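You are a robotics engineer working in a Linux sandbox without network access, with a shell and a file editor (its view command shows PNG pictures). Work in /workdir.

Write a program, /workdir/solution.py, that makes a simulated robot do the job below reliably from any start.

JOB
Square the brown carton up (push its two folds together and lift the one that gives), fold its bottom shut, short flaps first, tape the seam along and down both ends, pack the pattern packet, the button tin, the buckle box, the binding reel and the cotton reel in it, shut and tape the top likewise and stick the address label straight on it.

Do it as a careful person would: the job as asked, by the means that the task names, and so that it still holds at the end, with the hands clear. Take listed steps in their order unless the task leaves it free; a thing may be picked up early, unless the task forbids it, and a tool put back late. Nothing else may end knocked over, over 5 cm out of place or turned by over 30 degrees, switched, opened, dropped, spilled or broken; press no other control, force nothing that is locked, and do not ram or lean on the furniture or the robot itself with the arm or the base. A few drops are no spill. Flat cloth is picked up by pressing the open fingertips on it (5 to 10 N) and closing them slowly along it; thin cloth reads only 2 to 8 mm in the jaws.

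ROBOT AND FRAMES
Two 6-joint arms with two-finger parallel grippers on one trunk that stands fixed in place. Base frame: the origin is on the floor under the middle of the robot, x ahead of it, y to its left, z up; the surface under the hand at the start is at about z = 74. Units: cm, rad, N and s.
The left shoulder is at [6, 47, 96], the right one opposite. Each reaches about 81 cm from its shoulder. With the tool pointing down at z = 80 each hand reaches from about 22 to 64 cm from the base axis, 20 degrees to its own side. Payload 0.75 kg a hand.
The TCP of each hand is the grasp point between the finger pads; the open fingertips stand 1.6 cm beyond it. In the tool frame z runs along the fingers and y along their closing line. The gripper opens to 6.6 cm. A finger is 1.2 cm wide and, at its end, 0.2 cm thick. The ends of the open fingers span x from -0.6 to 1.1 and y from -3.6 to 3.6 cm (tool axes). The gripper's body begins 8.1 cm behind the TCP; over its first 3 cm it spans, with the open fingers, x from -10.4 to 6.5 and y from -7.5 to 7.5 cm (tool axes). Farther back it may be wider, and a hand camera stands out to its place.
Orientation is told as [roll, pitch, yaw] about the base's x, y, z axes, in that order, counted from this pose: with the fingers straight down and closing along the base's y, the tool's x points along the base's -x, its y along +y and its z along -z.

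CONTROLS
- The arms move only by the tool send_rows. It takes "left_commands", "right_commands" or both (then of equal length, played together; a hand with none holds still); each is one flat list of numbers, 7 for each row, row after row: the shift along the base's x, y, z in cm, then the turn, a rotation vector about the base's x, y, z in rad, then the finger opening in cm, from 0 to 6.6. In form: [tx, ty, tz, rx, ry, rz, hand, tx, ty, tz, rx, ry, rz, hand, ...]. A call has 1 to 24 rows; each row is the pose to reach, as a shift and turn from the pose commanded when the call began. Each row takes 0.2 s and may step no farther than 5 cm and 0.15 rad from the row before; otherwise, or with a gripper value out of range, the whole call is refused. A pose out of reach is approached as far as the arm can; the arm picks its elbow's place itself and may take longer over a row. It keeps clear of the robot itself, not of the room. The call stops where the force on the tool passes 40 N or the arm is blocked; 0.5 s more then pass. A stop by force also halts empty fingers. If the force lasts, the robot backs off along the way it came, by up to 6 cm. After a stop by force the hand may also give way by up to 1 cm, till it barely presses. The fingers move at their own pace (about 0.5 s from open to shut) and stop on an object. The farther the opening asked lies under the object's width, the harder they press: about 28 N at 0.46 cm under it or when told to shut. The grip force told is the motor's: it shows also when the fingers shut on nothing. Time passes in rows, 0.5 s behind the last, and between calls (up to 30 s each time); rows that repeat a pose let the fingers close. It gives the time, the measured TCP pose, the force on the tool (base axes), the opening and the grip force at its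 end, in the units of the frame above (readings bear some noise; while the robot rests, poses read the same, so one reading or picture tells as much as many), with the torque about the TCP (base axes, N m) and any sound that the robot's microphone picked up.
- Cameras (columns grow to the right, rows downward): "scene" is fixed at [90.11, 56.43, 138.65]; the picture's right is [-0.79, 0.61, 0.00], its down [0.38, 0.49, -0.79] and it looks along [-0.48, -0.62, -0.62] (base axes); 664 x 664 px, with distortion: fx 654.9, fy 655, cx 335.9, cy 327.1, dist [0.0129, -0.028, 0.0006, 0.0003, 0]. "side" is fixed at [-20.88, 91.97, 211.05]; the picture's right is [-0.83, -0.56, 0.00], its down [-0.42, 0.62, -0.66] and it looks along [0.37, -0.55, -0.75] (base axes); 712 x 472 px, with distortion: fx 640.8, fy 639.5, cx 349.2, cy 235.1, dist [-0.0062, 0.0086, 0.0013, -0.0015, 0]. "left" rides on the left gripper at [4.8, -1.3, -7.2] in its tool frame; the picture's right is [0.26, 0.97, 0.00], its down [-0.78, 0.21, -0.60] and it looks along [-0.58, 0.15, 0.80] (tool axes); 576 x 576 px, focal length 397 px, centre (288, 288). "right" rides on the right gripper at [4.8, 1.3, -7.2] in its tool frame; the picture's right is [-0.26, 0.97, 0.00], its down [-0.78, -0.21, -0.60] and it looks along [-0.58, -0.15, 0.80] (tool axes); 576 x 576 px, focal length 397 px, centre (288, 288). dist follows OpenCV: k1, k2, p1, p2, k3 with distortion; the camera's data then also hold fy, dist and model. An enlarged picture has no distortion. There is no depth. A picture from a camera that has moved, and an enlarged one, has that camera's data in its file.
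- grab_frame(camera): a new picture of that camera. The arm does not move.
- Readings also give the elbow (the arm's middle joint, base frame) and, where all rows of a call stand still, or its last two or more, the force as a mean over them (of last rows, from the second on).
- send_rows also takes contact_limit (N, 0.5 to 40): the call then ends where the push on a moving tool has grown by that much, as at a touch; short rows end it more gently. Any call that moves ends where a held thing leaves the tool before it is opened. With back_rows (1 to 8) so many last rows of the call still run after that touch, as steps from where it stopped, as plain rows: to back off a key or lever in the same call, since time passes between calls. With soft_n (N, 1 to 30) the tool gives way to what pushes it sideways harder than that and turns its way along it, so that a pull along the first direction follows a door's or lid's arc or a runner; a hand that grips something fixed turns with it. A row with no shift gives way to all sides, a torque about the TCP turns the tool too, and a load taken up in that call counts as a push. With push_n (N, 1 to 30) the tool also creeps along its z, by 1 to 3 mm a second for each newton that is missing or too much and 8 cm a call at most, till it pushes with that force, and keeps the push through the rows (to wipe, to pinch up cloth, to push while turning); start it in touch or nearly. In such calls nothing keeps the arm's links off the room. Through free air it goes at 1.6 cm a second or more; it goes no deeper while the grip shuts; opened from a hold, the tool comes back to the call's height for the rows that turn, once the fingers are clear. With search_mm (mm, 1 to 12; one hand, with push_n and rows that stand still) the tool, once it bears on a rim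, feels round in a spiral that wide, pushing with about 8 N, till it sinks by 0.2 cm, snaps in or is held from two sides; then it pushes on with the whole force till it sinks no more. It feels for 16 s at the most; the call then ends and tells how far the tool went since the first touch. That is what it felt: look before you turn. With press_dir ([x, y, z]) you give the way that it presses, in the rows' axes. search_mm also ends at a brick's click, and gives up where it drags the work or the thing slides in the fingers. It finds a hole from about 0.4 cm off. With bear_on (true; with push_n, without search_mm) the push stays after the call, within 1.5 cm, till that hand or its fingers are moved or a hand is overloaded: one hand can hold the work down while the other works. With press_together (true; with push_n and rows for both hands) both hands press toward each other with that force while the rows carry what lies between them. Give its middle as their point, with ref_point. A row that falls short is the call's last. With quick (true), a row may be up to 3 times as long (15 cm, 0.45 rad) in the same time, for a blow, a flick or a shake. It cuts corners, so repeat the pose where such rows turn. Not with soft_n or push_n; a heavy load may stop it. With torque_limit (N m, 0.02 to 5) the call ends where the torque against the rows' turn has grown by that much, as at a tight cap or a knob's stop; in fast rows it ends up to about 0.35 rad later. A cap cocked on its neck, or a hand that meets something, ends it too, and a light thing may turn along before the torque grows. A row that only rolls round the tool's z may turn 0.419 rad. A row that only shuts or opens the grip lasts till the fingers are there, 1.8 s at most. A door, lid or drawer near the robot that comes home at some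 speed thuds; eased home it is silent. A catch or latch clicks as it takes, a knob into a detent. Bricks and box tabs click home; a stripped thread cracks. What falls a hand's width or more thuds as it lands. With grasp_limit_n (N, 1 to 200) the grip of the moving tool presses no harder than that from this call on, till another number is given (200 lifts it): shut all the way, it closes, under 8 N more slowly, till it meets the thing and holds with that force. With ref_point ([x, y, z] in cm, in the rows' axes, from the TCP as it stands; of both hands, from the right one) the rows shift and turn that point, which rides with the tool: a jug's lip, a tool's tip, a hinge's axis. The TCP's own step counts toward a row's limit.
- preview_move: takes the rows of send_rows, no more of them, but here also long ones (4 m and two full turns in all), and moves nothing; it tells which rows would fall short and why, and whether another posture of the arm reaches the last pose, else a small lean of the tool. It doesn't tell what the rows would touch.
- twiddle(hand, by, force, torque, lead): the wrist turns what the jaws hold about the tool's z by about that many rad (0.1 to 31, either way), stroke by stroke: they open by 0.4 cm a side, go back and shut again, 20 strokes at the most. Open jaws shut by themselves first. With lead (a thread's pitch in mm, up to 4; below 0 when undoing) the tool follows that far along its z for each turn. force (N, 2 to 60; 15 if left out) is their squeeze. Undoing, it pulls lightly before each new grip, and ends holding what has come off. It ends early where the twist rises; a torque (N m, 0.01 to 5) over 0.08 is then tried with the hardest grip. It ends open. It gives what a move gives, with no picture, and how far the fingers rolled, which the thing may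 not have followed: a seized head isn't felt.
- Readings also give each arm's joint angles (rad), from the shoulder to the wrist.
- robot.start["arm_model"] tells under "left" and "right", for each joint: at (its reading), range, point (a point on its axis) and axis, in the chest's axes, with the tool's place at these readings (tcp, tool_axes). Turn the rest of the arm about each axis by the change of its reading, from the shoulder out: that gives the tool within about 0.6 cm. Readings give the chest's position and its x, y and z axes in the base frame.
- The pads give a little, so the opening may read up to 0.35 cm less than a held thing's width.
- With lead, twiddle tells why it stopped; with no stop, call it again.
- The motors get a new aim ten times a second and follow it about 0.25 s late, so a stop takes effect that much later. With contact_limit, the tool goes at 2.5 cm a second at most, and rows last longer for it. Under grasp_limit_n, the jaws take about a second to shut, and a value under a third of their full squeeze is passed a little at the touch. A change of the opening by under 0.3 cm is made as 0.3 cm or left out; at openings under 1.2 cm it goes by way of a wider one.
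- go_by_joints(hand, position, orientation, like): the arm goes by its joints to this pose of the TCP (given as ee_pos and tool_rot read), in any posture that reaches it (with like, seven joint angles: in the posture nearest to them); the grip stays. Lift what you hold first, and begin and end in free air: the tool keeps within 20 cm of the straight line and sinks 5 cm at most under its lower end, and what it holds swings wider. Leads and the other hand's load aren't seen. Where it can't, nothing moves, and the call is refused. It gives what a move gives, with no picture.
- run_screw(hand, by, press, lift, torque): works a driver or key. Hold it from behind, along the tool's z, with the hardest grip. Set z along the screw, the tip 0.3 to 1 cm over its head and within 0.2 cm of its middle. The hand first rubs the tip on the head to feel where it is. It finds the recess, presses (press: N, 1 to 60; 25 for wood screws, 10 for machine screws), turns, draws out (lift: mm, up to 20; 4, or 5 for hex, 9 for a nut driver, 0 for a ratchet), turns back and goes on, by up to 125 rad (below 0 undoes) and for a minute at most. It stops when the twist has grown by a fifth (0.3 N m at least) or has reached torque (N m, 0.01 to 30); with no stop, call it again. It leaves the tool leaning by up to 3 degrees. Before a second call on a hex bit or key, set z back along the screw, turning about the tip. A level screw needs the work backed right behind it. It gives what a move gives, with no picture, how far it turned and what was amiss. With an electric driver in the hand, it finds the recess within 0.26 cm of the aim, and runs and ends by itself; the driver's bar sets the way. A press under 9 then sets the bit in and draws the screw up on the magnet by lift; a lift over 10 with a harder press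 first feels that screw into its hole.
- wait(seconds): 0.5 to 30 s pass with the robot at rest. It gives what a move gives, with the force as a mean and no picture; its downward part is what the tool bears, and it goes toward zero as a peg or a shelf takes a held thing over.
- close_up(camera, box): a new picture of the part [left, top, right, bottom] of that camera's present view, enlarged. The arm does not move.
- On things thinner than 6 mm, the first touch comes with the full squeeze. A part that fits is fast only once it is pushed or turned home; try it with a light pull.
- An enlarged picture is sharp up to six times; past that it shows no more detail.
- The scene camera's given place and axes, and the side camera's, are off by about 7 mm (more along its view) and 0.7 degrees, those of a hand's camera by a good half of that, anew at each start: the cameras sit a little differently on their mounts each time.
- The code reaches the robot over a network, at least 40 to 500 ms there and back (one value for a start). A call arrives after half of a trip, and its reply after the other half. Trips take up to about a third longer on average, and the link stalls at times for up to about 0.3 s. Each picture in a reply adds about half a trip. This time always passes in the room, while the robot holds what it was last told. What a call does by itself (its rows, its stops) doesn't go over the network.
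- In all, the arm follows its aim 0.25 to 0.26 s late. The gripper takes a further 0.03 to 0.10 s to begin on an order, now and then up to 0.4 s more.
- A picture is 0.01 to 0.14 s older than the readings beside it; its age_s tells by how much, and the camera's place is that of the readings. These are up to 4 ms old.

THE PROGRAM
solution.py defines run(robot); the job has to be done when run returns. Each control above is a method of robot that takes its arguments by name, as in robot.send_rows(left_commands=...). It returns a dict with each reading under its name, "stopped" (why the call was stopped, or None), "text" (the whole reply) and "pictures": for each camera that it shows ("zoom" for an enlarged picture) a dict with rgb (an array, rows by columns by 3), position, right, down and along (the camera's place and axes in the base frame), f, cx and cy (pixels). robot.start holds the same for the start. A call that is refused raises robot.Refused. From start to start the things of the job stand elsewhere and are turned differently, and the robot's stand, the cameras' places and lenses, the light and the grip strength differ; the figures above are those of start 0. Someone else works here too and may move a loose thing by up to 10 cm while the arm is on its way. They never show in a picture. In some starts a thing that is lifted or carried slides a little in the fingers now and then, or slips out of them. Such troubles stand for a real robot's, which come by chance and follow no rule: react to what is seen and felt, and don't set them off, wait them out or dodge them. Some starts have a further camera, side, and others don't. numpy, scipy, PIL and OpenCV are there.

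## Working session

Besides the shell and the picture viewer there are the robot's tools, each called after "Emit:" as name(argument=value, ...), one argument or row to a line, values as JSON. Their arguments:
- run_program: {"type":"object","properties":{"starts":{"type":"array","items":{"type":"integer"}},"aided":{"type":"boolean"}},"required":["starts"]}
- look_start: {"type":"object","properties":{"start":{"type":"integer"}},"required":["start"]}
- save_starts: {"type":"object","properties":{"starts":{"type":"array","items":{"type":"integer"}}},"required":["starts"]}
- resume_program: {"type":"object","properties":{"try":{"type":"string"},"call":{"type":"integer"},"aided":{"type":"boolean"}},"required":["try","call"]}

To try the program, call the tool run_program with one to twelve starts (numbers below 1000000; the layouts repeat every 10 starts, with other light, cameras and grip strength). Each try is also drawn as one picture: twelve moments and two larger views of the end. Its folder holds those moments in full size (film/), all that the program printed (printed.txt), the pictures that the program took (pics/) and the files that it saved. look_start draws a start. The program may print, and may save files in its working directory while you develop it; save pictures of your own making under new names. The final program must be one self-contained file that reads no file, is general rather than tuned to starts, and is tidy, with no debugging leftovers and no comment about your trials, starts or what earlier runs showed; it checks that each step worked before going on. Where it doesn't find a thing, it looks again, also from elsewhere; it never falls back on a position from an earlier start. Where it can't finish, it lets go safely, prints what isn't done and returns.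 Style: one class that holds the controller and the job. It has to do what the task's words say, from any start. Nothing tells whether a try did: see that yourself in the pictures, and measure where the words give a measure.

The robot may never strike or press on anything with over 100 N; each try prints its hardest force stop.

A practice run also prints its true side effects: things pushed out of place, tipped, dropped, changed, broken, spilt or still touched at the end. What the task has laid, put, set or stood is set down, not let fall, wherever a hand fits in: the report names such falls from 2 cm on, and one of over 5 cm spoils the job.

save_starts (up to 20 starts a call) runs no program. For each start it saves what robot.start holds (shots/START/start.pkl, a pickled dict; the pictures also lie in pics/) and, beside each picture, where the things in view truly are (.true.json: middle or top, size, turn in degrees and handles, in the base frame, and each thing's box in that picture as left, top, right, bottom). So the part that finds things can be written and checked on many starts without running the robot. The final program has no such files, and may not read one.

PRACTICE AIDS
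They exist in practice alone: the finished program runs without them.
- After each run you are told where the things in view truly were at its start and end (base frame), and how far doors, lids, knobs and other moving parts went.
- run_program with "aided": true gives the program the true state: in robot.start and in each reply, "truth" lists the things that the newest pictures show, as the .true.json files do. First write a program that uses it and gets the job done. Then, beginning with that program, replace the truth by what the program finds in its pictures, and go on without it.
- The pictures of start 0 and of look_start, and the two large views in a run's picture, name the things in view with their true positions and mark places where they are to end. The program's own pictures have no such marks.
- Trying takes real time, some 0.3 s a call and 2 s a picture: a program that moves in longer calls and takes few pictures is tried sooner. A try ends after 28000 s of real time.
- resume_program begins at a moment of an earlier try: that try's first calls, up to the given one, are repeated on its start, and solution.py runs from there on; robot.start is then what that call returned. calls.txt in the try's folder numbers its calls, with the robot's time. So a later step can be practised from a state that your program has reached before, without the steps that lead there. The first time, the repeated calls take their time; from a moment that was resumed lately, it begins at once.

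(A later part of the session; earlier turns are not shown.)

```bash
cd /workdir && cat src/90_dev.py
```

```text
# ======== development aids
import pickle, glob, copy, os, time, traceback
DRY=False; SHOTS=True
np.set_printoptions(precision=1,suppress=True,linewidth=250)
_log=open('log.txt','w'); DEV=SimpleNamespace(s=None,n=0,truth={},fits=0,t0=time.time(),pics={},last={})
def log(*a):
    _log.write(' '.join(f'{x:.2f}' if isinstance(x,float) else str(x) for x in a)+'\n'); _log.flush()
class Spy:
    def __init__(s,robot): s.robot=robot; s.start=robot.start; s.Refused=robot.Refused; DEV.truth={t['name']:t for t in robot.start.get('truth',[])}
    def __getattr__(s,name):
        def call(**k):
            DEV.n+=1; r=getattr(s.robot,name)(**k)
            if name not in('grab_frame','close_up'): DEV.truth={}
            DEV.truth.update({t['name']:t for t in r.get('truth',[])})
            for t in r.get('truth',[]):
                if 'centre' in t and DEV.s and (t['name']=='brown carton' or not t['name'].startswith('brown')):
                    c=vec(*t['centre']); was,n=DEV.last.get(t['name'],(c,0)); DEV.last[t['name']]=(c,DEV.n)
                    near=min(np.linalg.norm(vec(*r.get(h+'_ee_pos',DEV.s.reply[h+'_ee_pos']))-c) for h in HANDS)
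                    if np.linalg.norm(c-was)>1 and DEV.n-n<=1 and near>(19 if 'carton' in t['name'] else 11 if 'gun' in t['name'] else 5.5) or np.linalg.norm(c-was)>0.7 and any(w in t['name'] for w in('board','feeder','card','leaf')): log(f"  MOVED #{DEV.n}",t['name'],was,c,f'near{near:.0f}')
            odd=[k[:60]+':'+str(v)[:50] for k,v in r.items() if ('reach' in k or 'heard' in k or 'clear' in k or 'short' in k) and v and 'chest' not in k and 'rip' not in str(v)]
            if r.get('stopped') or odd: log(f'  !! #{DEV.n}',where(),(r['stopped'] or '')[:90],*odd)
            return r
        return call
def where():
    import sys; f=sys._getframe(2)
    while f.f_code.co_name in('call','send','drive','follow','move','swing','settle','grip','both','land','bear','rewind','park'): f=f.f_back
    return f'{f.f_code.co_name}:{f.f_lineno}'
def _short(n): return n.replace('brown carton','').replace(' flap','').replace('bottom','B').replace('top','T').replace(' ','')
def angles():
    T={_short(n):t for n,t in DEV.truth.items() if n.startswith('brown')}; out=''
    for n in ('rightwall','leftwall','backwall'):
        if n in T: out+=f"th={T[n]['now'] if n!='backwall' else 180-T[n]['now']:.0f}"; break
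    for e in 'BT':
        L=[f"{n[0]}{T[n+e]['now']:.0f}" for n in ('front','back','left','right') if n+e in T and abs(T[n+e]['now'])>=1.5]
        if L: out+=' '+e+'['+' '.join(L)+']'
    b=box_truth()
    if b: out+=f' C{b[0]} y{azimuth(b[1])%180:.0f}'+(f' TILT{np.degrees(np.arccos(abs(b[2][2]))):.0f}' if 0.05<abs(b[2][2])<0.9986 else '')
    return out
def shot(s,P,half=24,cam='scene'):
    lens=s.lens[cam]; r=min(half*lens.f/np.linalg.norm(P-lens.origin),min(lens.size)/2-1); m=np.clip(project(lens,P),r,vec(*lens.size)-r)
    s.robot.close_up(camera=cam,box=[int(b) for b in (*(m-r),*(m+r))])
def note(s,tag,P=None,half=24,hands=HANDS):
    if DRY: return
    if P is None: return log(f'#{DEV.n}',tag)
    if SHOTS: shot(s,vec(P[0],P[1],max(P[2],82)),half)
    o=f"#{DEV.n} {tag}"
    for h in hands: o+=f" {h[0]}e{s.pose(h)[0]-s.aim[h][0]}F{np.round(s.reply[h+'_wrist_force']).astype(int)}"
    log(o,angles())
Packer.note=note
def rolled(s,top,way,miss,off):
    if DRY: miss[:]=0; off[:]=0; return
    if SHOTS>1: shot(s,top,22)
    r=s.roller(s.pose('right'))-top; log(f"#{DEV.n} roller",vec(r@way,r@np.cross(way,UP),r[2]),'miss',vec(miss@way,miss@np.cross(way,UP),miss[2]),'F',np.round(s.reply['right_wrist_force']).astype(int),str(s.reply.get('heard',''))[:60],true_roller(s))
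def true_roller(s):
    if 'red tape gun' not in DEV.truth or not box_truth():
        if 'truth' not in s.reply: return ''
        shot(s,s.rim+UP*6,30)
    g,b=DEV.truth.get('red tape gun'),box_truth()
    if not g or not b: return ''
    c=vec(*g['centre']); G=s.held_gun(s.pose('right'),s.grasp)[1]; d=unit(vec(*g['handles'][0])-c); e=G@unit(vec(-9.33,-1.73,0))
    T=rotation(np.cross(e,d))@G; w=b[1]*np.sign(b[1]@s.along); r=c+T@ROLLER-b[0]-UP*(HIGH/2+0.25)
    return f"TRUE{vec(r@w,r@np.cross(w,UP),r[2])} swing{np.degrees(np.cross(e,d))@G} lean{np.degrees(np.arctan2(-T[:,0]@w,-T[2,0])):.0f} cant{np.degrees(T[2,2]):.0f},{np.degrees(T[:,2]@w):.0f}"
Packer.rolled=rolled
def box_truth():
    """centre, a (toward the carton's left wall), t (toward its top), theta"""
    for n in ('left','right','back'):
        w=DEV.truth.get('brown carton %s wall'%n)
        if not w: continue
        c=vec(*w['centre']); k=unit(vec(*w['axis'])); d=unit(vec(*w['pivot'])-c); th=w['now']
        if n=='left': t=-k; d=turn(t,-1.3)@d; a=turn(t,th-180)@d; return c-a*11.18,a,t,th
        if n=='right': t=-k; d=turn(t,-1.3)@-d; a=turn(t,th-180)@d; return c+a*11.18,a,t,th
        t=-k; th=180-th; a=turn(t,-0.9)@-d; return c-turn(t,180-th)@a*7.68,a,t,th
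_seen=Packer.seen
def seen(s,camera,picture):
    v=_seen(s,camera,picture); v.camera=camera; v.rgb=picture['rgb']; v.call=DEV.n
    if 'dist' in picture:
        K=[np.array([[v.f,0,v.centre[0]],[0,fy,v.centre[1]],[0,0,1]]) for fy in (picture['fy'],v.f)]; v.rgb=cv2.undistort(v.rgb,K[0],vec(*picture['dist']),None,K[1])
    return v
Packer.seen=seen
def overlay(views,solids,masks=None):
    ims=[]
    for v in views:
        im=v.rgb.copy()
        for so in solids: cv2.polylines(im,[cv2.convexHull((np.clip(project(v,so),-1e4,1e4)*8-4).round().astype(np.int32))],True,(255,0,255),1,cv2.LINE_AA,3)
        ims.append(cv2.resize(im,None,fx=480/len(im),fy=480/len(im),interpolation=cv2.INTER_AREA))
    cv2.imwrite(f'fit_{DEV.n:04d}.jpg',np.hstack(ims)[...,::-1])
def keep(tag,views,**more):
    with open('views.pkl','ab') as f: pickle.dump(dict(n=DEV.n,tag=tag,truth=DEV.truth,views=[{k:(cv2.imencode('.jpg',x,[1,96])[1] if k=='rgb' else x) for k,x in vars(v).items() if k not in('light','red','yellow','samples')}|{'hidden':np.packbits(np.isnan(v.light))} for v in views],white=dict(DEV.s.white),**more),f)
def kept(s,tag,views,text=''):
    if not DRY: keep(tag,views,rim=s.rim,along=s.along,pose={h:s.pose(h) for h in HANDS}); log(f'#{DEV.n}',tag,text)
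Packer.kept=kept
_match=match
def match(views,masks,shape,guesses,spread,margin):
    x,against,length=_match(views,masks,shape,guesses,spread,margin); err=''
    overlay(views,shape(*x)); keep(shape.__name__,views,x=x,guesses=guesses,spread=spread,margin=margin,rim=DEV.s.rim)
    b=box_truth()
    if masks is card_masks and b:
        c,a,t,th=b; c0=np.mean(shape(*x)[::3],axis=(0,1)); th=180-th if t[2]<-0.7 else th
        err=f'err{vec(*(c0-c),(x[2]-azimuth(a)+90)%180-90,(x[3] if len(x)>3 else 2)-th)} '+angles()
    if masks is not card_masks:
        c=np.mean(shape(*x)[0],axis=0); t=min((t for t in DEV.truth.values() if 'centre' in t and not t['name'].startswith('brown') and ('gun' in t['name'])==(masks is gun_masks)),key=lambda t:np.linalg.norm(c-t['centre']),default=None)
        if t and masks is gun_masks:
            c,G=(vec(*x[:2],x[3]),turn(UP,x[2])) if len(x)==4 else DEV.s.held_gun(DEV.s.pose('right'),x); err=f"gun err{(c-t['centre'])@G} tilt {np.degrees(np.arccos(np.clip(G[2,2],-1,1))):.0f}/{t['tilt']} yaw {t['yaw']}"
        elif t: err=f"{t['name']} err{c-t['centre']} yaw {t['yaw']}"
    log(f'#{DEV.n} fit',x,f'v{len(views)} {against:.2f} L{length:.0f}',err); return x,against,length
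def save(s,name):
    pickle.dump({k:v for k,v in s.__dict__.items() if k not in('robot','reply')},open(f'state_{DEV.n:04d}.pkl','wb')); log(f'== #{DEV.n} {name} t{s.reply["time"]:.0f} real{time.time()-DEV.t0:.0f}')
def fresh(robot):
    DEV.s=Packer(Spy(robot)); return DEV.s
def resumed(robot,run,call):
    s=DEV.s=Packer.__new__(Packer); s.__dict__.update(pickle.load(open(f'/workdir/runs/{run}/state_{call:04d}.pkl','rb'))); s.robot=Spy(robot); s.reply=robot.start; DEV.n=call
    if DRY: robot.take(s); s.reply=robot.r
    return s
def play(s,first=0,last=None):
    for name,step in s.steps()[first:last]:
        if not DRY: save(s,name)
        try: step()
        except Exception as why: log('TROUBLE',name,repr(why)[:200],[f'{f.name}:{f.lineno}' for f in traceback.extract_tb(why.__traceback__)][1:]); s.let_go(); return False
    if not DRY: save(s,'end')
    return True
def onto(view, pixels, height):
    """Where the rays through pixels meet a level plane."""
    rays = np.insert((np.asarray(pixels, float) - view.centre) / view.f, 2, 1, axis=-1) @ view.axes.T
    return view.origin + rays * (height - view.origin[2]) / rays[..., 2:]
```

```bash
cd /workdir && grep -h " low le" runs/07[1-5]_*/log.txt | cut -c1-75 | awk 'NR%2==0'; python3 fin.py && cp final.py solution.py && cp -r src old/src076 && python3 -c "import solution" && grep -n "traceback\|DEV\|note\|print(" solution.py
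```

```text
#245 low le[-0.1  0.2 -0.1]F[-4  6  2] re[-0.5  0.3 -0.1]F[ -4 -13   1] th=
#243 low le[ 0.5  0.6 -0.4]F[-4  6  3] re[-0.3  0.4 -0.1]F[ -4 -13   2] th=
#246 low le[-0.3  0.3 -0. ]F[-3  6  3] re[-0.7  0.4 -0.3]F[ -4 -13   1] th=
#243 low le[0.1 0.1 0. ]F[-4  6  4] re[-0.6  0.4 -0.3]F[ -5 -13   2] th=87 
#245 low le[ 0.2 -0.2  0.2]F[-8 17  4] re[-0.4  0.3 -0. ]F[ -1 -13   2] th=
#244 low le[-0.   0.2  0.1]F[-3  6  3] re[-0.8  0.6 -0.1]F[ -4 -12   1] th=
#242 low le[-0.1  0.2 -0.1]F[-4  7  3] re[-0.6  0.2 -0.4]F[ -3 -14   0] th=
#239 low le[-0.3 -0.2  0.2]F[-5  6  3] re[-0.3  0.3 -0.2]F[ -2 -14   1] th=
#249 low le[ 0.2  0.2 -0.1]F[-4  6  3] re[-0.6  0.3 -0.4]F[ -4 -14   2] th=
#247 low le[ 0.5 -0.2  0.4]F[-7 17  4] re[-0.5  0.3 -0.2]F[ -2 -15   2] th=
#267 low le[ 0.   0.3 -0. ]F[-4  5  4] re[-0.4  0.4 -0.1]F[ -3 -14   2] th=
#256 low le[ 0.   0.4 -0.2]F[-4  6  3] re[-0.6  0.3 -0.4]F[ -4 -14   2] th=
#255 low le[-0.1  0.2 -0.1]F[-4  6  3] re[-0.6  0.2 -0.3]F[ -4 -13   1] th=
#258 low le[-0.1 -0.  -0.2]F[-4  6  4] re[-0.8  0.3 -0.7]F[ -2 -14   1] th=
#255 low le[ 0.  -0.2  0.3]F[-8 17  4] re[-0.4  0.2 -0.2]F[ -1 -14   1] th=
#261 low le[-0.1  0.2 -0.2]F[-5  6  3] re[-0.4  0.3 -0.3]F[ -3 -12   1] th=
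1810 lines; 0 over 120
1804:                print(f"Stopped: {why}. Not done: {'; '.join(name for name, _ in steps[done:])}.")
1806:        print("The carton is packed, taped and labelled.")
```

Emit:
run_program(
  starts=[1000,1001,1002,1003,1004,1005,1006,1007,1008,1009,1010,1011],
  aided=false,
)

```text
start 1000: the program ran to its end; ended at 825 s after 506 calls; force stops 0; side effects: none; picture: runs/076_start1000/film.png
truly, at the start (base frame, cm): brown carton middle [40.7, -2.8, 74.2], turned -97.0 degrees; pattern packet middle [46.1, 17.1, 75.9], turned -180.0 degrees; brown carton inside top [36.2, -2.3, 81.8], turned -97.0 degrees; button tin middle [51.3, 26.0, 76.1], turned 176.0 degrees; buckle box middle [42.3, 26.6, 76.0], turned 168.0 degrees; binding reel middle [51.9, 34.6, 76.0], turned 176.0 degrees; cotton reel middle [42.9, 35.2, 77.4], turned 176.0 degrees; address label middle [49.0, -53.2, 82.4], turned -94.0 degrees; goods board middle [46.9, 27.9, 74.4], turned 176.0 degrees; brown carton back bottom flap middle [30.1, -16.7, 75.1], turned to 0.0 degrees (shut 90.0, open 0.0); brown carton front bottom flap middle [31.8, -1.8, 74.2], turned to 0.0 degrees (shut 90.0, open 0.0); brown carton right bottom flap middle [30.1, -20.2, 74.4], turned to -0.0 degrees (shut 90.0, open 0.0); brown carton left bottom flap middle [32.6, 1.6, 74.8], turned to 0.0 degrees (shut 90.0, open 0.0); brown carton back wall middle [39.0, -17.7, 75.1], turned to 178.0 degrees (shut 90.0, open 0.0); brown carton left wall middle [41.1, 0.7, 74.8], turned to 2.0 degrees (shut 90.0, open 0.0); brown carton left top flap middle [49.5, -0.3, 74.8], turned to 0.0 degrees (shut 90.0, open 0.0)
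truly, at the end (base frame, cm): brown carton middle [43.7, 0.9, 79.2], turned -31.0 degrees; pattern packet middle [37.9, -4.6, 75.7], turned 150.0 degrees; brown carton inside top [39.8, -5.7, 74.8], turned -31.0 degrees; button tin middle [41.0, -6.6, 77.9], turned -155.0 degrees; buckle box middle [35.5, -3.6, 77.8], turned 150.0 degrees; binding reel middle [40.6, -6.4, 80.2], turned -169.0 degrees; cotton reel middle [45.7, -9.2, 77.2], turned -84.0 degrees; address label middle [38.2, -8.5, 84.5], turned -121.0 degrees; label feeder middle [51.6, -53.4, 78.6], turned -94.0 degrees; red tape gun middle [47.2, -40.3, 77.8], turned 2.0 degrees; packing tool board middle [47.0, -46.2, 74.4], turned -94.0 degrees; goods board middle [46.9, 27.9, 74.4], turned 176.0 degrees
truly, parts that move: brown carton back bottom flap turns from 90 (shut) to 0 (open) degrees: 0 at the start, -5.6 to 90.3 on the way, 90 at the end; brown carton front bottom flap turns from 90 (shut) to 0 (open) degrees: 0 at the start, -2.1 to 90.3 on the way, 90 at the end; brown carton right bottom flap turns from 90 (shut) to 0 (open) degrees: -0 at the start, -0 to 127.4 on the way, 89.7 at the end; brown carton left bottom flap turns from 90 (shut) to 0 (open) degrees: 0 at the start, 0 to 127.3 on the way, 89.7 at the end; brown carton back wall turns from 90 (shut) to 0 (open) degrees: 178 at the start, 45 to 178 on the way, 91.2 at the end; brown carton left wall turns from 90 (shut) to 0 (open) degrees: 2 at the start, 2 to 135 on the way, 88.8 at the end; brown carton left top flap turns from 90 (shut) to 0 (open) degrees: 0 at the start, 0 to 128.6 on the way, 89.9 at the end; brown carton front top flap turns from 90 (shut) to 0 (open) degrees: 0 at the start, -37.2 to 90.3 on the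 way, 90.3 at the end
The carton is packed, taped and labelled.

start 1001: the program ran to its end; ended at 842 s after 498 calls; force stops 0; side effects: none; picture: runs/076_start1001/film.png
truly, at the start (base frame, cm): brown carton middle [44.7, -0.1, 74.2], turned -100.0 degrees; pattern packet middle [43.7, 30.0, 75.9], turned 135.0 degrees; brown carton inside top [40.3, 0.7, 81.8], turned -100.0 degrees; button tin middle [53.6, 32.7, 76.1], turned 131.0 degrees; buckle box middle [47.7, 39.5, 76.0], turned 123.0 degrees; binding reel middle [60.1, 38.3, 76.0], turned 131.0 degrees; cotton reel middle [54.2, 45.1, 77.4], turned 131.0 degrees; address label middle [51.3, -50.7, 82.4], turned -91.0 degrees; brown carton back bottom flap middle [33.3, -13.3, 75.1], turned to 0.0 degrees (shut 90.0, open 0.0); brown carton front bottom flap middle [35.9, 1.4, 74.2], turned to 0.0 degrees (shut 90.0, open 0.0); brown carton left bottom flap middle [36.9, 4.8, 74.8], turned to 0.0 degrees (shut 90.0, open 0.0); brown carton back wall middle [42.1, -14.9, 75.1], turned to 178.0 degrees (shut 90.0, open 0.0); brown carton left wall middle [45.3, 3.4, 74.8], turned to 2.0 degrees (shut 90.0, open 0.0); brown carton back top flap middle [50.8, -16.4, 75.1], turned to 0.0 degrees (shut 90.0, open 0.0); brown carton front top flap middle [53.4, -1.6, 74.2], turned to 0.0 degrees (shut 90.0, open 0.0); brown carton left top flap middle [53.6, 1.9, 74.8], turned to 0.0 degrees (shut 90.0, open 0.0)
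truly, at the end (base frame, cm): brown carton middle [44.2, 0.8, 79.2], turned -28.0 degrees; pattern packet middle [38.3, -4.8, 75.7], turned 152.0 degrees; brown carton inside top [40.6, -5.9, 74.8], turned -28.0 degrees; button tin middle [41.7, -6.8, 77.9], turned 149.0 degrees; buckle box middle [36.1, -4.0, 77.8], turned 152.0 degrees; binding reel middle [41.3, -6.6, 80.2], turned -166.0 degrees; cotton reel middle [46.3, -9.1, 77.2], turned 176.0 degrees; address label middle [39.2, -8.8, 84.5], turned -118.0 degrees; label feeder middle [53.9, -50.8, 78.6], turned -91.0 degrees; packing tool board middle [48.9, -43.9, 74.4], turned -91.0 degrees; red tape gun middle [48.4, -36.9, 77.8], turned 17.0 degrees; goods board middle [51.9, 37.1, 74.4], turned 131.0 degrees
truly, parts that move: brown carton back bottom flap turns from 90 (shut) to 0 (open) degrees: 0 at the start, -5.9 to 90.3 on the way, 90 at the end; brown carton front bottom flap turns from 90 (shut) to 0 (open) degrees: 0 at the start, 0 to 90.3 on the way, 90 at the end; brown carton left bottom flap turns from 90 (shut) to 0 (open) degrees: 0 at the start, 0 to 127.3 on the way, 89.7 at the end; brown carton back wall turns from 90 (shut) to 0 (open) degrees: 178 at the start, 45 to 178 on the way, 90.7 at the end; brown carton left wall turns from 90 (shut) to 0 (open) degrees: 2 at the start, 2 to 135 on the way, 89.3 at the end; brown carton back top flap turns from 90 (shut) to 0 (open) degrees: 0 at the start, -44.6 to 90.4 on the way, 90.3 at the end; brown carton front top flap turns from 90 (shut) to 0 (open) degrees: 0 at the start, -38.2 to 90.3 on the way, 90.3 at the end; brown carton left top flap turns from 90 (shut) to 0 (open) degrees: 0 at the start, 0 to 128.5 on the way,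 89.9 at the end
The carton is packed, taped and labelled.

start 1002: the program ran to its end; ended at 976 s after 494 calls; force stops 0; side effects: none; picture: runs/076_start1002/film.png
truly, at the start (base frame, cm): brown carton middle [33.8, 10.2, 74.2], turned -79.0 degrees; pattern packet middle [55.6, 39.4, 75.9], turned -146.0 degrees; brown carton inside top [29.5, 9.4, 81.8], turned -79.0 degrees; button tin middle [54.9, 49.6, 76.1], turned -150.0 degrees; buckle box middle [47.1, 45.0, 76.0], turned -158.0 degrees; binding reel middle [50.5, 57.0, 76.0], turned -150.0 degrees; cotton reel middle [42.7, 52.4, 77.4], turned -150.0 degrees; address label middle [42.4, -40.0, 82.4], turned -95.0 degrees; brown carton front bottom flap middle [25.1, 8.5, 74.2], turned to 0.0 degrees (shut 90.0, open 0.0); brown carton left bottom flap middle [24.8, 12.0, 74.8], turned to 0.0 degrees (shut 90.0, open 0.0); brown carton back bottom flap middle [28.0, -6.2, 75.1], turned to 0.0 degrees (shut 90.0, open 0.0); brown carton left wall middle [33.1, 13.7, 74.8], turned to 2.0 degrees (shut 90.0, open 0.0); brown carton back wall middle [36.7, -4.5, 75.1], turned to 178.0 degrees (shut 90.0, open 0.0); brown carton front top flap middle [42.5, 12.0, 74.2], turned to 0.0 degrees (shut 90.0, open 0.0); brown carton left top flap middle [41.5, 15.3, 74.8], turned to 0.0 degrees (shut 90.0, open 0.0); brown carton back top flap middle [45.4, -2.7, 75.1], turned to 0.0 degrees (shut 90.0, open 0.0)
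truly, at the end (base frame, cm): brown carton middle [43.4, 0.4, 79.2], turned -31.0 degrees; pattern packet middle [37.4, -5.0, 75.7], turned -30.0 degrees; button tin middle [40.7, -7.1, 77.9], turned -149.0 degrees; buckle box middle [35.3, -4.1, 77.8], turned 150.0 degrees; binding reel middle [40.5, -7.2, 80.2], turned -164.0 degrees; cotton reel middle [45.2, -9.8, 77.2], turned -75.0 degrees; address label middle [37.8, -8.9, 84.5], turned -121.0 degrees; label feeder middle [45.0, -40.2, 78.6], turned -95.0 degrees; goods board middle [50.2, 48.7, 74.4], turned -150.0 degrees; packing tool board middle [40.5, -33.0, 74.4], turned -95.0 degrees; red tape gun middle [41.0, -27.0, 77.8], turned 5.0 degrees
truly, parts that move: brown carton front bottom flap turns from 90 (shut) to 0 (open) degrees: 0 at the start, -2.4 to 90.3 on the way, 90 at the end; brown carton left bottom flap turns from 90 (shut) to 0 (open) degrees: 0 at the start, 0 to 127.1 on the way, 89.7 at the end; brown carton back bottom flap turns from 90 (shut) to 0 (open) degrees: 0 at the start, -6.6 to 90.3 on the way, 90 at the end; brown carton left wall turns from 90 (shut) to 0 (open) degrees: 2 at the start, 2 to 135 on the way, 88.7 at the end; brown carton back wall turns from 90 (shut) to 0 (open) degrees: 178 at the start, 45 to 178 on the way, 91.3 at the end; brown carton front top flap turns from 90 (shut) to 0 (open) degrees: 0 at the start, -41.5 to 90.3 on the way, 90.2 at the end; brown carton left top flap turns from 90 (shut) to 0 (open) degrees: 0 at the start, 0 to 128.5 on the way, 89.9 at the end; brown carton back top flap turns from 90 (shut) to 0 (open) degrees: 0 at the start, -43.4 to 90.4 on the way, 90.2 at the end
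The carton is packed, taped and labelled.

start 1003: the program ran to its end; ended at 866 s after 499 calls; force stops 0; side effects: none; picture: runs/076_start1003/film.png
truly, at the start (base frame, cm): brown carton middle [43.0, 3.5, 74.2], turned -90.0 degrees; pattern packet middle [67.8, 29.9, 75.9], turned -129.0 degrees; brown carton inside top [38.5, 3.5, 81.8], turned -90.0 degrees; button tin middle [64.1, 39.5, 76.1], turned -133.0 degrees; buckle box middle [58.0, 32.9, 76.0], turned -141.0 degrees; binding reel middle [57.9, 45.4, 76.0], turned -133.0 degrees; cotton reel middle [51.7, 38.8, 77.4], turned -133.0 degrees; address label middle [47.5, -45.8, 82.4], turned -90.0 degrees; brown carton back bottom flap middle [34.1, -11.5, 75.1], turned to 0.0 degrees (shut 90.0, open 0.0); brown carton back wall middle [43.0, -11.5, 75.1], turned to 178.0 degrees (shut 90.0, open 0.0); brown carton front bottom flap middle [34.1, 3.5, 74.2], turned to 0.0 degrees (shut 90.0, open 0.0); brown carton left bottom flap middle [34.5, 7.0, 74.8], turned to 0.0 degrees (shut 90.0, open 0.0); brown carton left wall middle [43.0, 7.0, 74.8], turned to 2.0 degrees (shut 90.0, open 0.0); brown carton back top flap middle [51.9, -11.5, 75.1], turned to 0.0 degrees (shut 90.0, open 0.0); brown carton front top flap middle [51.9, 3.5, 74.2], turned to 0.0 degrees (shut 90.0, open 0.0); brown carton left top flap middle [51.5, 7.0, 74.8], turned to 0.0 degrees (shut 90.0, open 0.0)
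truly, at the end (base frame, cm): brown carton middle [43.5, 0.6, 79.2], turned -30.0 degrees; pattern packet middle [38.3, -5.5, 75.7], turned -28.0 degrees; brown carton inside top [39.6, -6.1, 74.8], turned -30.0 degrees; button tin middle [41.4, -7.3, 77.9], turned -118.0 degrees; buckle box middle [35.4, -4.0, 77.8], turned -29.0 degrees; binding reel middle [40.7, -6.9, 80.2], turned -148.0 degrees; cotton reel middle [45.8, -9.5, 77.2], turned -75.0 degrees; address label middle [37.9, -8.5, 84.5], turned -120.0 degrees; label feeder middle [50.1, -45.8, 78.6], turned -90.0 degrees; packing tool board middle [45.0, -39.0, 74.4], turned -90.0 degrees; red tape gun middle [44.7, -32.8, 77.8], turned 12.0 degrees
truly, parts that move: brown carton back bottom flap turns from 90 (shut) to 0 (open) degrees: 0 at the start, -6.4 to 90.3 on the way, 90 at the end; brown carton back wall turns from 90 (shut) to 0 (open) degrees: 178 at the start, 45 to 178 on the way, 91.2 at the end; brown carton front bottom flap turns from 90 (shut) to 0 (open) degrees: 0 at the start, -1.9 to 90.3 on the way, 90 at the end; brown carton left bottom flap turns from 90 (shut) to 0 (open) degrees: 0 at the start, 0 to 127.5 on the way, 89.7 at the end; brown carton left wall turns from 90 (shut) to 0 (open) degrees: 2 at the start, 2 to 135 on the way, 88.8 at the end; brown carton back top flap turns from 90 (shut) to 0 (open) degrees: 0 at the start, -41.1 to 90.4 on the way, 90.2 at the end; brown carton front top flap turns from 90 (shut) to 0 (open) degrees: 0 at the start, -39.4 to 90.3 on the way, 90.2 at the end; brown carton left top flap turns from 90 (shut) to 0 (open) degrees: 0 at the start, 0 to 128.6 on the way, 89.9 at the end
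The carton is packed, taped and labelled.

start 1004: the program ran to its end; ended at 1004 s after 515 calls; force stops 0; side effects: none; picture: runs/076_start1004/film.png
truly, at the start (base frame, cm): brown carton middle [42.8, 3.5, 74.2], turned -68.0 degrees; pattern packet middle [40.3, 42.8, 75.9], turned 75.0 degrees; brown carton inside top [38.7, 1.8, 81.8], turned -68.0 degrees; button tin middle [47.6, 35.6, 76.1], turned 71.0 degrees; buckle box middle [50.5, 44.1, 76.0], turned 63.0 degrees; binding reel middle [55.7, 32.8, 76.0], turned 71.0 degrees; cotton reel middle [58.6, 41.3, 77.4], turned 71.0 degrees; address label middle [48.9, -46.9, 82.4], turned -93.0 degrees; brown carton front bottom flap middle [34.6, 0.2, 74.2], turned to 0.0 degrees (shut 90.0, open 0.0); brown carton left bottom flap middle [33.6, 3.6, 74.8], turned to 0.0 degrees (shut 90.0, open 0.0); brown carton left wall middle [41.5, 6.7, 74.8], turned to 2.0 degrees (shut 90.0, open 0.0); brown carton back bottom flap middle [40.1, -13.7, 75.1], turned to 0.0 degrees (shut 90.0, open 0.0); brown carton back wall middle [48.4, -10.5, 75.1], turned to 178.0 degrees (shut 90.0, open 0.0); brown carton left top flap middle [49.4, 9.9, 74.8], turned to 0.0 degrees (shut 90.0, open 0.0); brown carton front top flap middle [51.1, 6.7, 74.2], turned to 0.0 degrees (shut 90.0, open 0.0); goods board middle [50.5, 39.3, 74.4], turned 71.0 degrees
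truly, at the end (base frame, cm): brown carton middle [44.3, 0.7, 79.2], turned -30.0 degrees; pattern packet middle [38.3, -4.7, 75.7], turned 150.0 degrees; button tin middle [41.6, -6.8, 77.9], turned 87.0 degrees; buckle box middle [36.1, -3.6, 77.8], turned 151.0 degrees; binding reel middle [41.1, -6.6, 80.2], turned -3.0 degrees; cotton reel middle [47.1, -10.0, 77.2], turned 83.0 degrees; address label middle [38.7, -8.4, 84.5], turned -121.0 degrees; label feeder middle [51.5, -47.0, 78.6], turned -93.0 degrees; packing tool board middle [46.7, -40.0, 74.4], turned -93.0 degrees; red tape gun middle [47.0, -33.6, 77.8], turned 9.0 degrees; goods board middle [50.5, 39.3, 74.4], turned 71.0 degrees
truly, parts that move: brown carton front bottom flap turns from 90 (shut) to 0 (open) degrees: 0 at the start, -1.8 to 90.3 on the way, 90 at the end; brown carton left bottom flap turns from 90 (shut) to 0 (open) degrees: 0 at the start, 0 to 127.3 on the way, 89.7 at the end; brown carton left wall turns from 90 (shut) to 0 (open) degrees: 2 at the start, 2 to 135 on the way, 88.8 at the end; brown carton back bottom flap turns from 90 (shut) to 0 (open) degrees: 0 at the start, -6.8 to 90.3 on the way, 90 at the end; brown carton back wall turns from 90 (shut) to 0 (open) degrees: 178 at the start, 45 to 178 on the way, 91.2 at the end; brown carton left top flap turns from 90 (shut) to 0 (open) degrees: 0 at the start, 0 to 128.5 on the way, 89.9 at the end; brown carton front top flap turns from 90 (shut) to 0 (open) degrees: 0 at the start, -39.3 to 90.3 on the way, 90.2 at the end; brown carton back top flap turns from 90 (shut) to 0 (open) degrees: 0 at the start, -42.5 to 90.4 on the way, 90.2 at the end
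The carton is packed, taped and labelled.

start 1005: the program ran to its end; ended at 946 s after 496 calls; force stops 0; side effects: none; picture: runs/076_start1005/film.png
truly, at the start (base frame, cm): brown carton middle [37.2, 15.5, 74.2], turned -90.0 degrees; pattern packet middle [43.7, 44.4, 75.9], turned 98.0 degrees; brown carton inside top [32.7, 15.5, 81.8], turned -90.0 degrees; button tin middle [53.1, 40.5, 76.1], turned 94.0 degrees; buckle box middle [52.6, 49.5, 76.0], turned 86.0 degrees; binding reel middle [61.7, 41.0, 76.0], turned 94.0 degrees; cotton reel middle [61.2, 50.0, 77.4], turned 94.0 degrees; address label middle [51.3, -39.7, 82.4], turned -91.0 degrees; brown carton back bottom flap middle [28.2, 0.6, 75.1], turned to 0.0 degrees (shut 90.0, open 0.0); brown carton back wall middle [37.1, 0.5, 75.1], turned to 178.0 degrees (shut 90.0, open 0.0); brown carton front bottom flap middle [28.3, 15.5, 74.2], turned to 0.0 degrees (shut 90.0, open 0.0); brown carton left bottom flap middle [28.7, 19.1, 74.8], turned to 0.0 degrees (shut 90.0, open 0.0); brown carton left wall middle [37.2, 19.0, 74.8], turned to 2.0 degrees (shut 90.0, open 0.0); brown carton back top flap middle [46.0, 0.4, 75.1], turned to 0.0 degrees (shut 90.0, open 0.0); brown carton front top flap middle [46.1, 15.4, 74.2], turned to 0.0 degrees (shut 90.0, open 0.0); brown carton left top flap middle [45.7, 18.9, 74.8], turned to 0.0 degrees (shut 90.0, open 0.0)
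truly, at the end (base frame, cm): brown carton middle [43.3, 1.1, 79.2], turned -30.0 degrees; pattern packet middle [37.7, -4.8, 75.7], turned 150.0 degrees; brown carton inside top [39.4, -5.6, 74.8], turned -30.0 degrees; button tin middle [41.1, -6.6, 77.9], turned 124.0 degrees; buckle box middle [35.2, -3.5, 77.8], turned 151.0 degrees; binding reel middle [40.6, -6.5, 80.2], turned 79.0 degrees; cotton reel middle [45.8, -9.3, 77.2], turned 107.0 degrees; address label middle [37.9, -8.4, 84.5], turned -121.0 degrees; label feeder middle [53.9, -39.7, 78.6], turned -91.0 degrees; goods board middle [54.4, 45.0, 74.4], turned 94.0 degrees; packing tool board middle [48.8, -32.9, 74.4], turned -91.0 degrees; red tape gun middle [49.1, -27.1, 77.8], turned 8.0 degrees
truly, parts that move: brown carton back bottom flap turns from 90 (shut) to 0 (open) degrees: 0 at the start, -6.4 to 90.3 on the way, 90 at the end; brown carton back wall turns from 90 (shut) to 0 (open) degrees: 178 at the start, 45 to 178 on the way, 91.2 at the end; brown carton front bottom flap turns from 90 (shut) to 0 (open) degrees: 0 at the start, -3.5 to 90.3 on the way, 90 at the end; brown carton left bottom flap turns from 90 (shut) to 0 (open) degrees: 0 at the start, 0 to 128 on the way, 89.7 at the end; brown carton left wall turns from 90 (shut) to 0 (open) degrees: 2 at the start, 2 to 135 on the way, 88.8 at the end; brown carton back top flap turns from 90 (shut) to 0 (open) degrees: 0 at the start, -41.9 to 90.4 on the way, 90.3 at the end; brown carton front top flap turns from 90 (shut) to 0 (open) degrees: 0 at the start, -41.8 to 90.3 on the way, 90.3 at the end; brown carton left top flap turns from 90 (shut) to 0 (open) degrees: 0 at the start, 0 to 128.8 on the way, 90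 at the end
The carton is packed, taped and labelled.

start 1006: the program ran to its end; ended at 935 s after 514 calls; force stops 0; side effects: none; picture: runs/076_start1006/film.png
truly, at the start (base frame, cm): brown carton middle [45.3, 10.4, 74.2], turned -87.0 degrees; pattern packet middle [59.3, 35.2, 75.9], turned -84.0 degrees; brown carton inside top [40.8, 10.2, 81.8], turned -87.0 degrees; button tin middle [50.0, 39.4, 76.1], turned -88.0 degrees; buckle box middle [50.3, 30.4, 76.0], turned -96.0 degrees; binding reel middle [41.4, 39.1, 76.0], turned -88.0 degrees; cotton reel middle [41.7, 30.1, 77.4], turned -88.0 degrees; address label middle [54.8, -41.4, 82.4], turned -86.0 degrees; brown carton back bottom flap middle [37.2, -5.1, 75.1], turned to 0.0 degrees (shut 90.0, open 0.0); brown carton right bottom flap middle [37.8, -8.5, 74.4], turned to -0.0 degrees (shut 90.0, open 0.0); brown carton front bottom flap middle [36.4, 9.9, 74.2], turned to 0.0 degrees (shut 90.0, open 0.0); brown carton back wall middle [46.1, -4.6, 75.1], turned to 178.0 degrees (shut 90.0, open 0.0); brown carton left bottom flap middle [36.6, 13.4, 74.8], turned to 0.0 degrees (shut 90.0, open 0.0); brown carton right wall middle [46.3, -8.1, 74.4], turned to 2.0 degrees (shut 90.0, open 0.0); brown carton left wall middle [45.1, 13.9, 74.8], turned to 2.0 degrees (shut 90.0, open 0.0); brown carton back top flap middle [55.0, -4.1, 75.1], turned to 0.0 degrees (shut 90.0, open 0.0)
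truly, at the end (base frame, cm): brown carton middle [44.1, -0.4, 79.2], turned -30.0 degrees; pattern packet middle [38.3, -5.9, 75.7], turned 151.0 degrees; button tin middle [41.6, -7.5, 77.9], turned -73.0 degrees; buckle box middle [36.1, -4.9, 77.8], turned -30.0 degrees; binding reel middle [41.2, -7.5, 80.2], turned -73.0 degrees; cotton reel middle [46.4, -10.6, 77.2], turned 14.0 degrees; address label middle [39.3, -9.7, 84.5], turned -119.0 degrees; goods board middle [48.5, 34.8, 74.4], turned -88.0 degrees; label feeder middle [57.5, -41.2, 78.6], turned -86.0 degrees; packing tool board middle [52.0, -34.7, 74.4], turned -86.0 degrees
truly, parts that move: brown carton back bottom flap turns from 90 (shut) to 0 (open) degrees: 0 at the start, -6.4 to 90.3 on the way, 90 at the end; brown carton right bottom flap turns from 90 (shut) to 0 (open) degrees: -0 at the start, -0 to 127.2 on the way, 89.7 at the end; brown carton front bottom flap turns from 90 (shut) to 0 (open) degrees: 0 at the start, -2.2 to 90.3 on the way, 90 at the end; brown carton back wall turns from 90 (shut) to 0 (open) degrees: 178 at the start, 45 to 178 on the way, 91.1 at the end; brown carton left bottom flap turns from 90 (shut) to 0 (open) degrees: 0 at the start, -0.7 to 127.4 on the way, 89.7 at the end; brown carton right wall turns from 90 (shut) to 0 (open) degrees: 2 at the start, 2 to 135 on the way, 88.9 at the end; brown carton left wall turns from 90 (shut) to 0 (open) degrees: 2 at the start, 2 to 135 on the way, 88.9 at the end; brown carton back top flap turns from 90 (shut) to 0 (open) degrees: 0 at the start, -40.8 to 90.4 on the way, 90.3 at the end
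The carton is packed, taped and labelled.

start 1007: the program ran to its end; ended at 521 s after 287 calls; force stops 0; side effects: none; picture: runs/076_start1007/film.png
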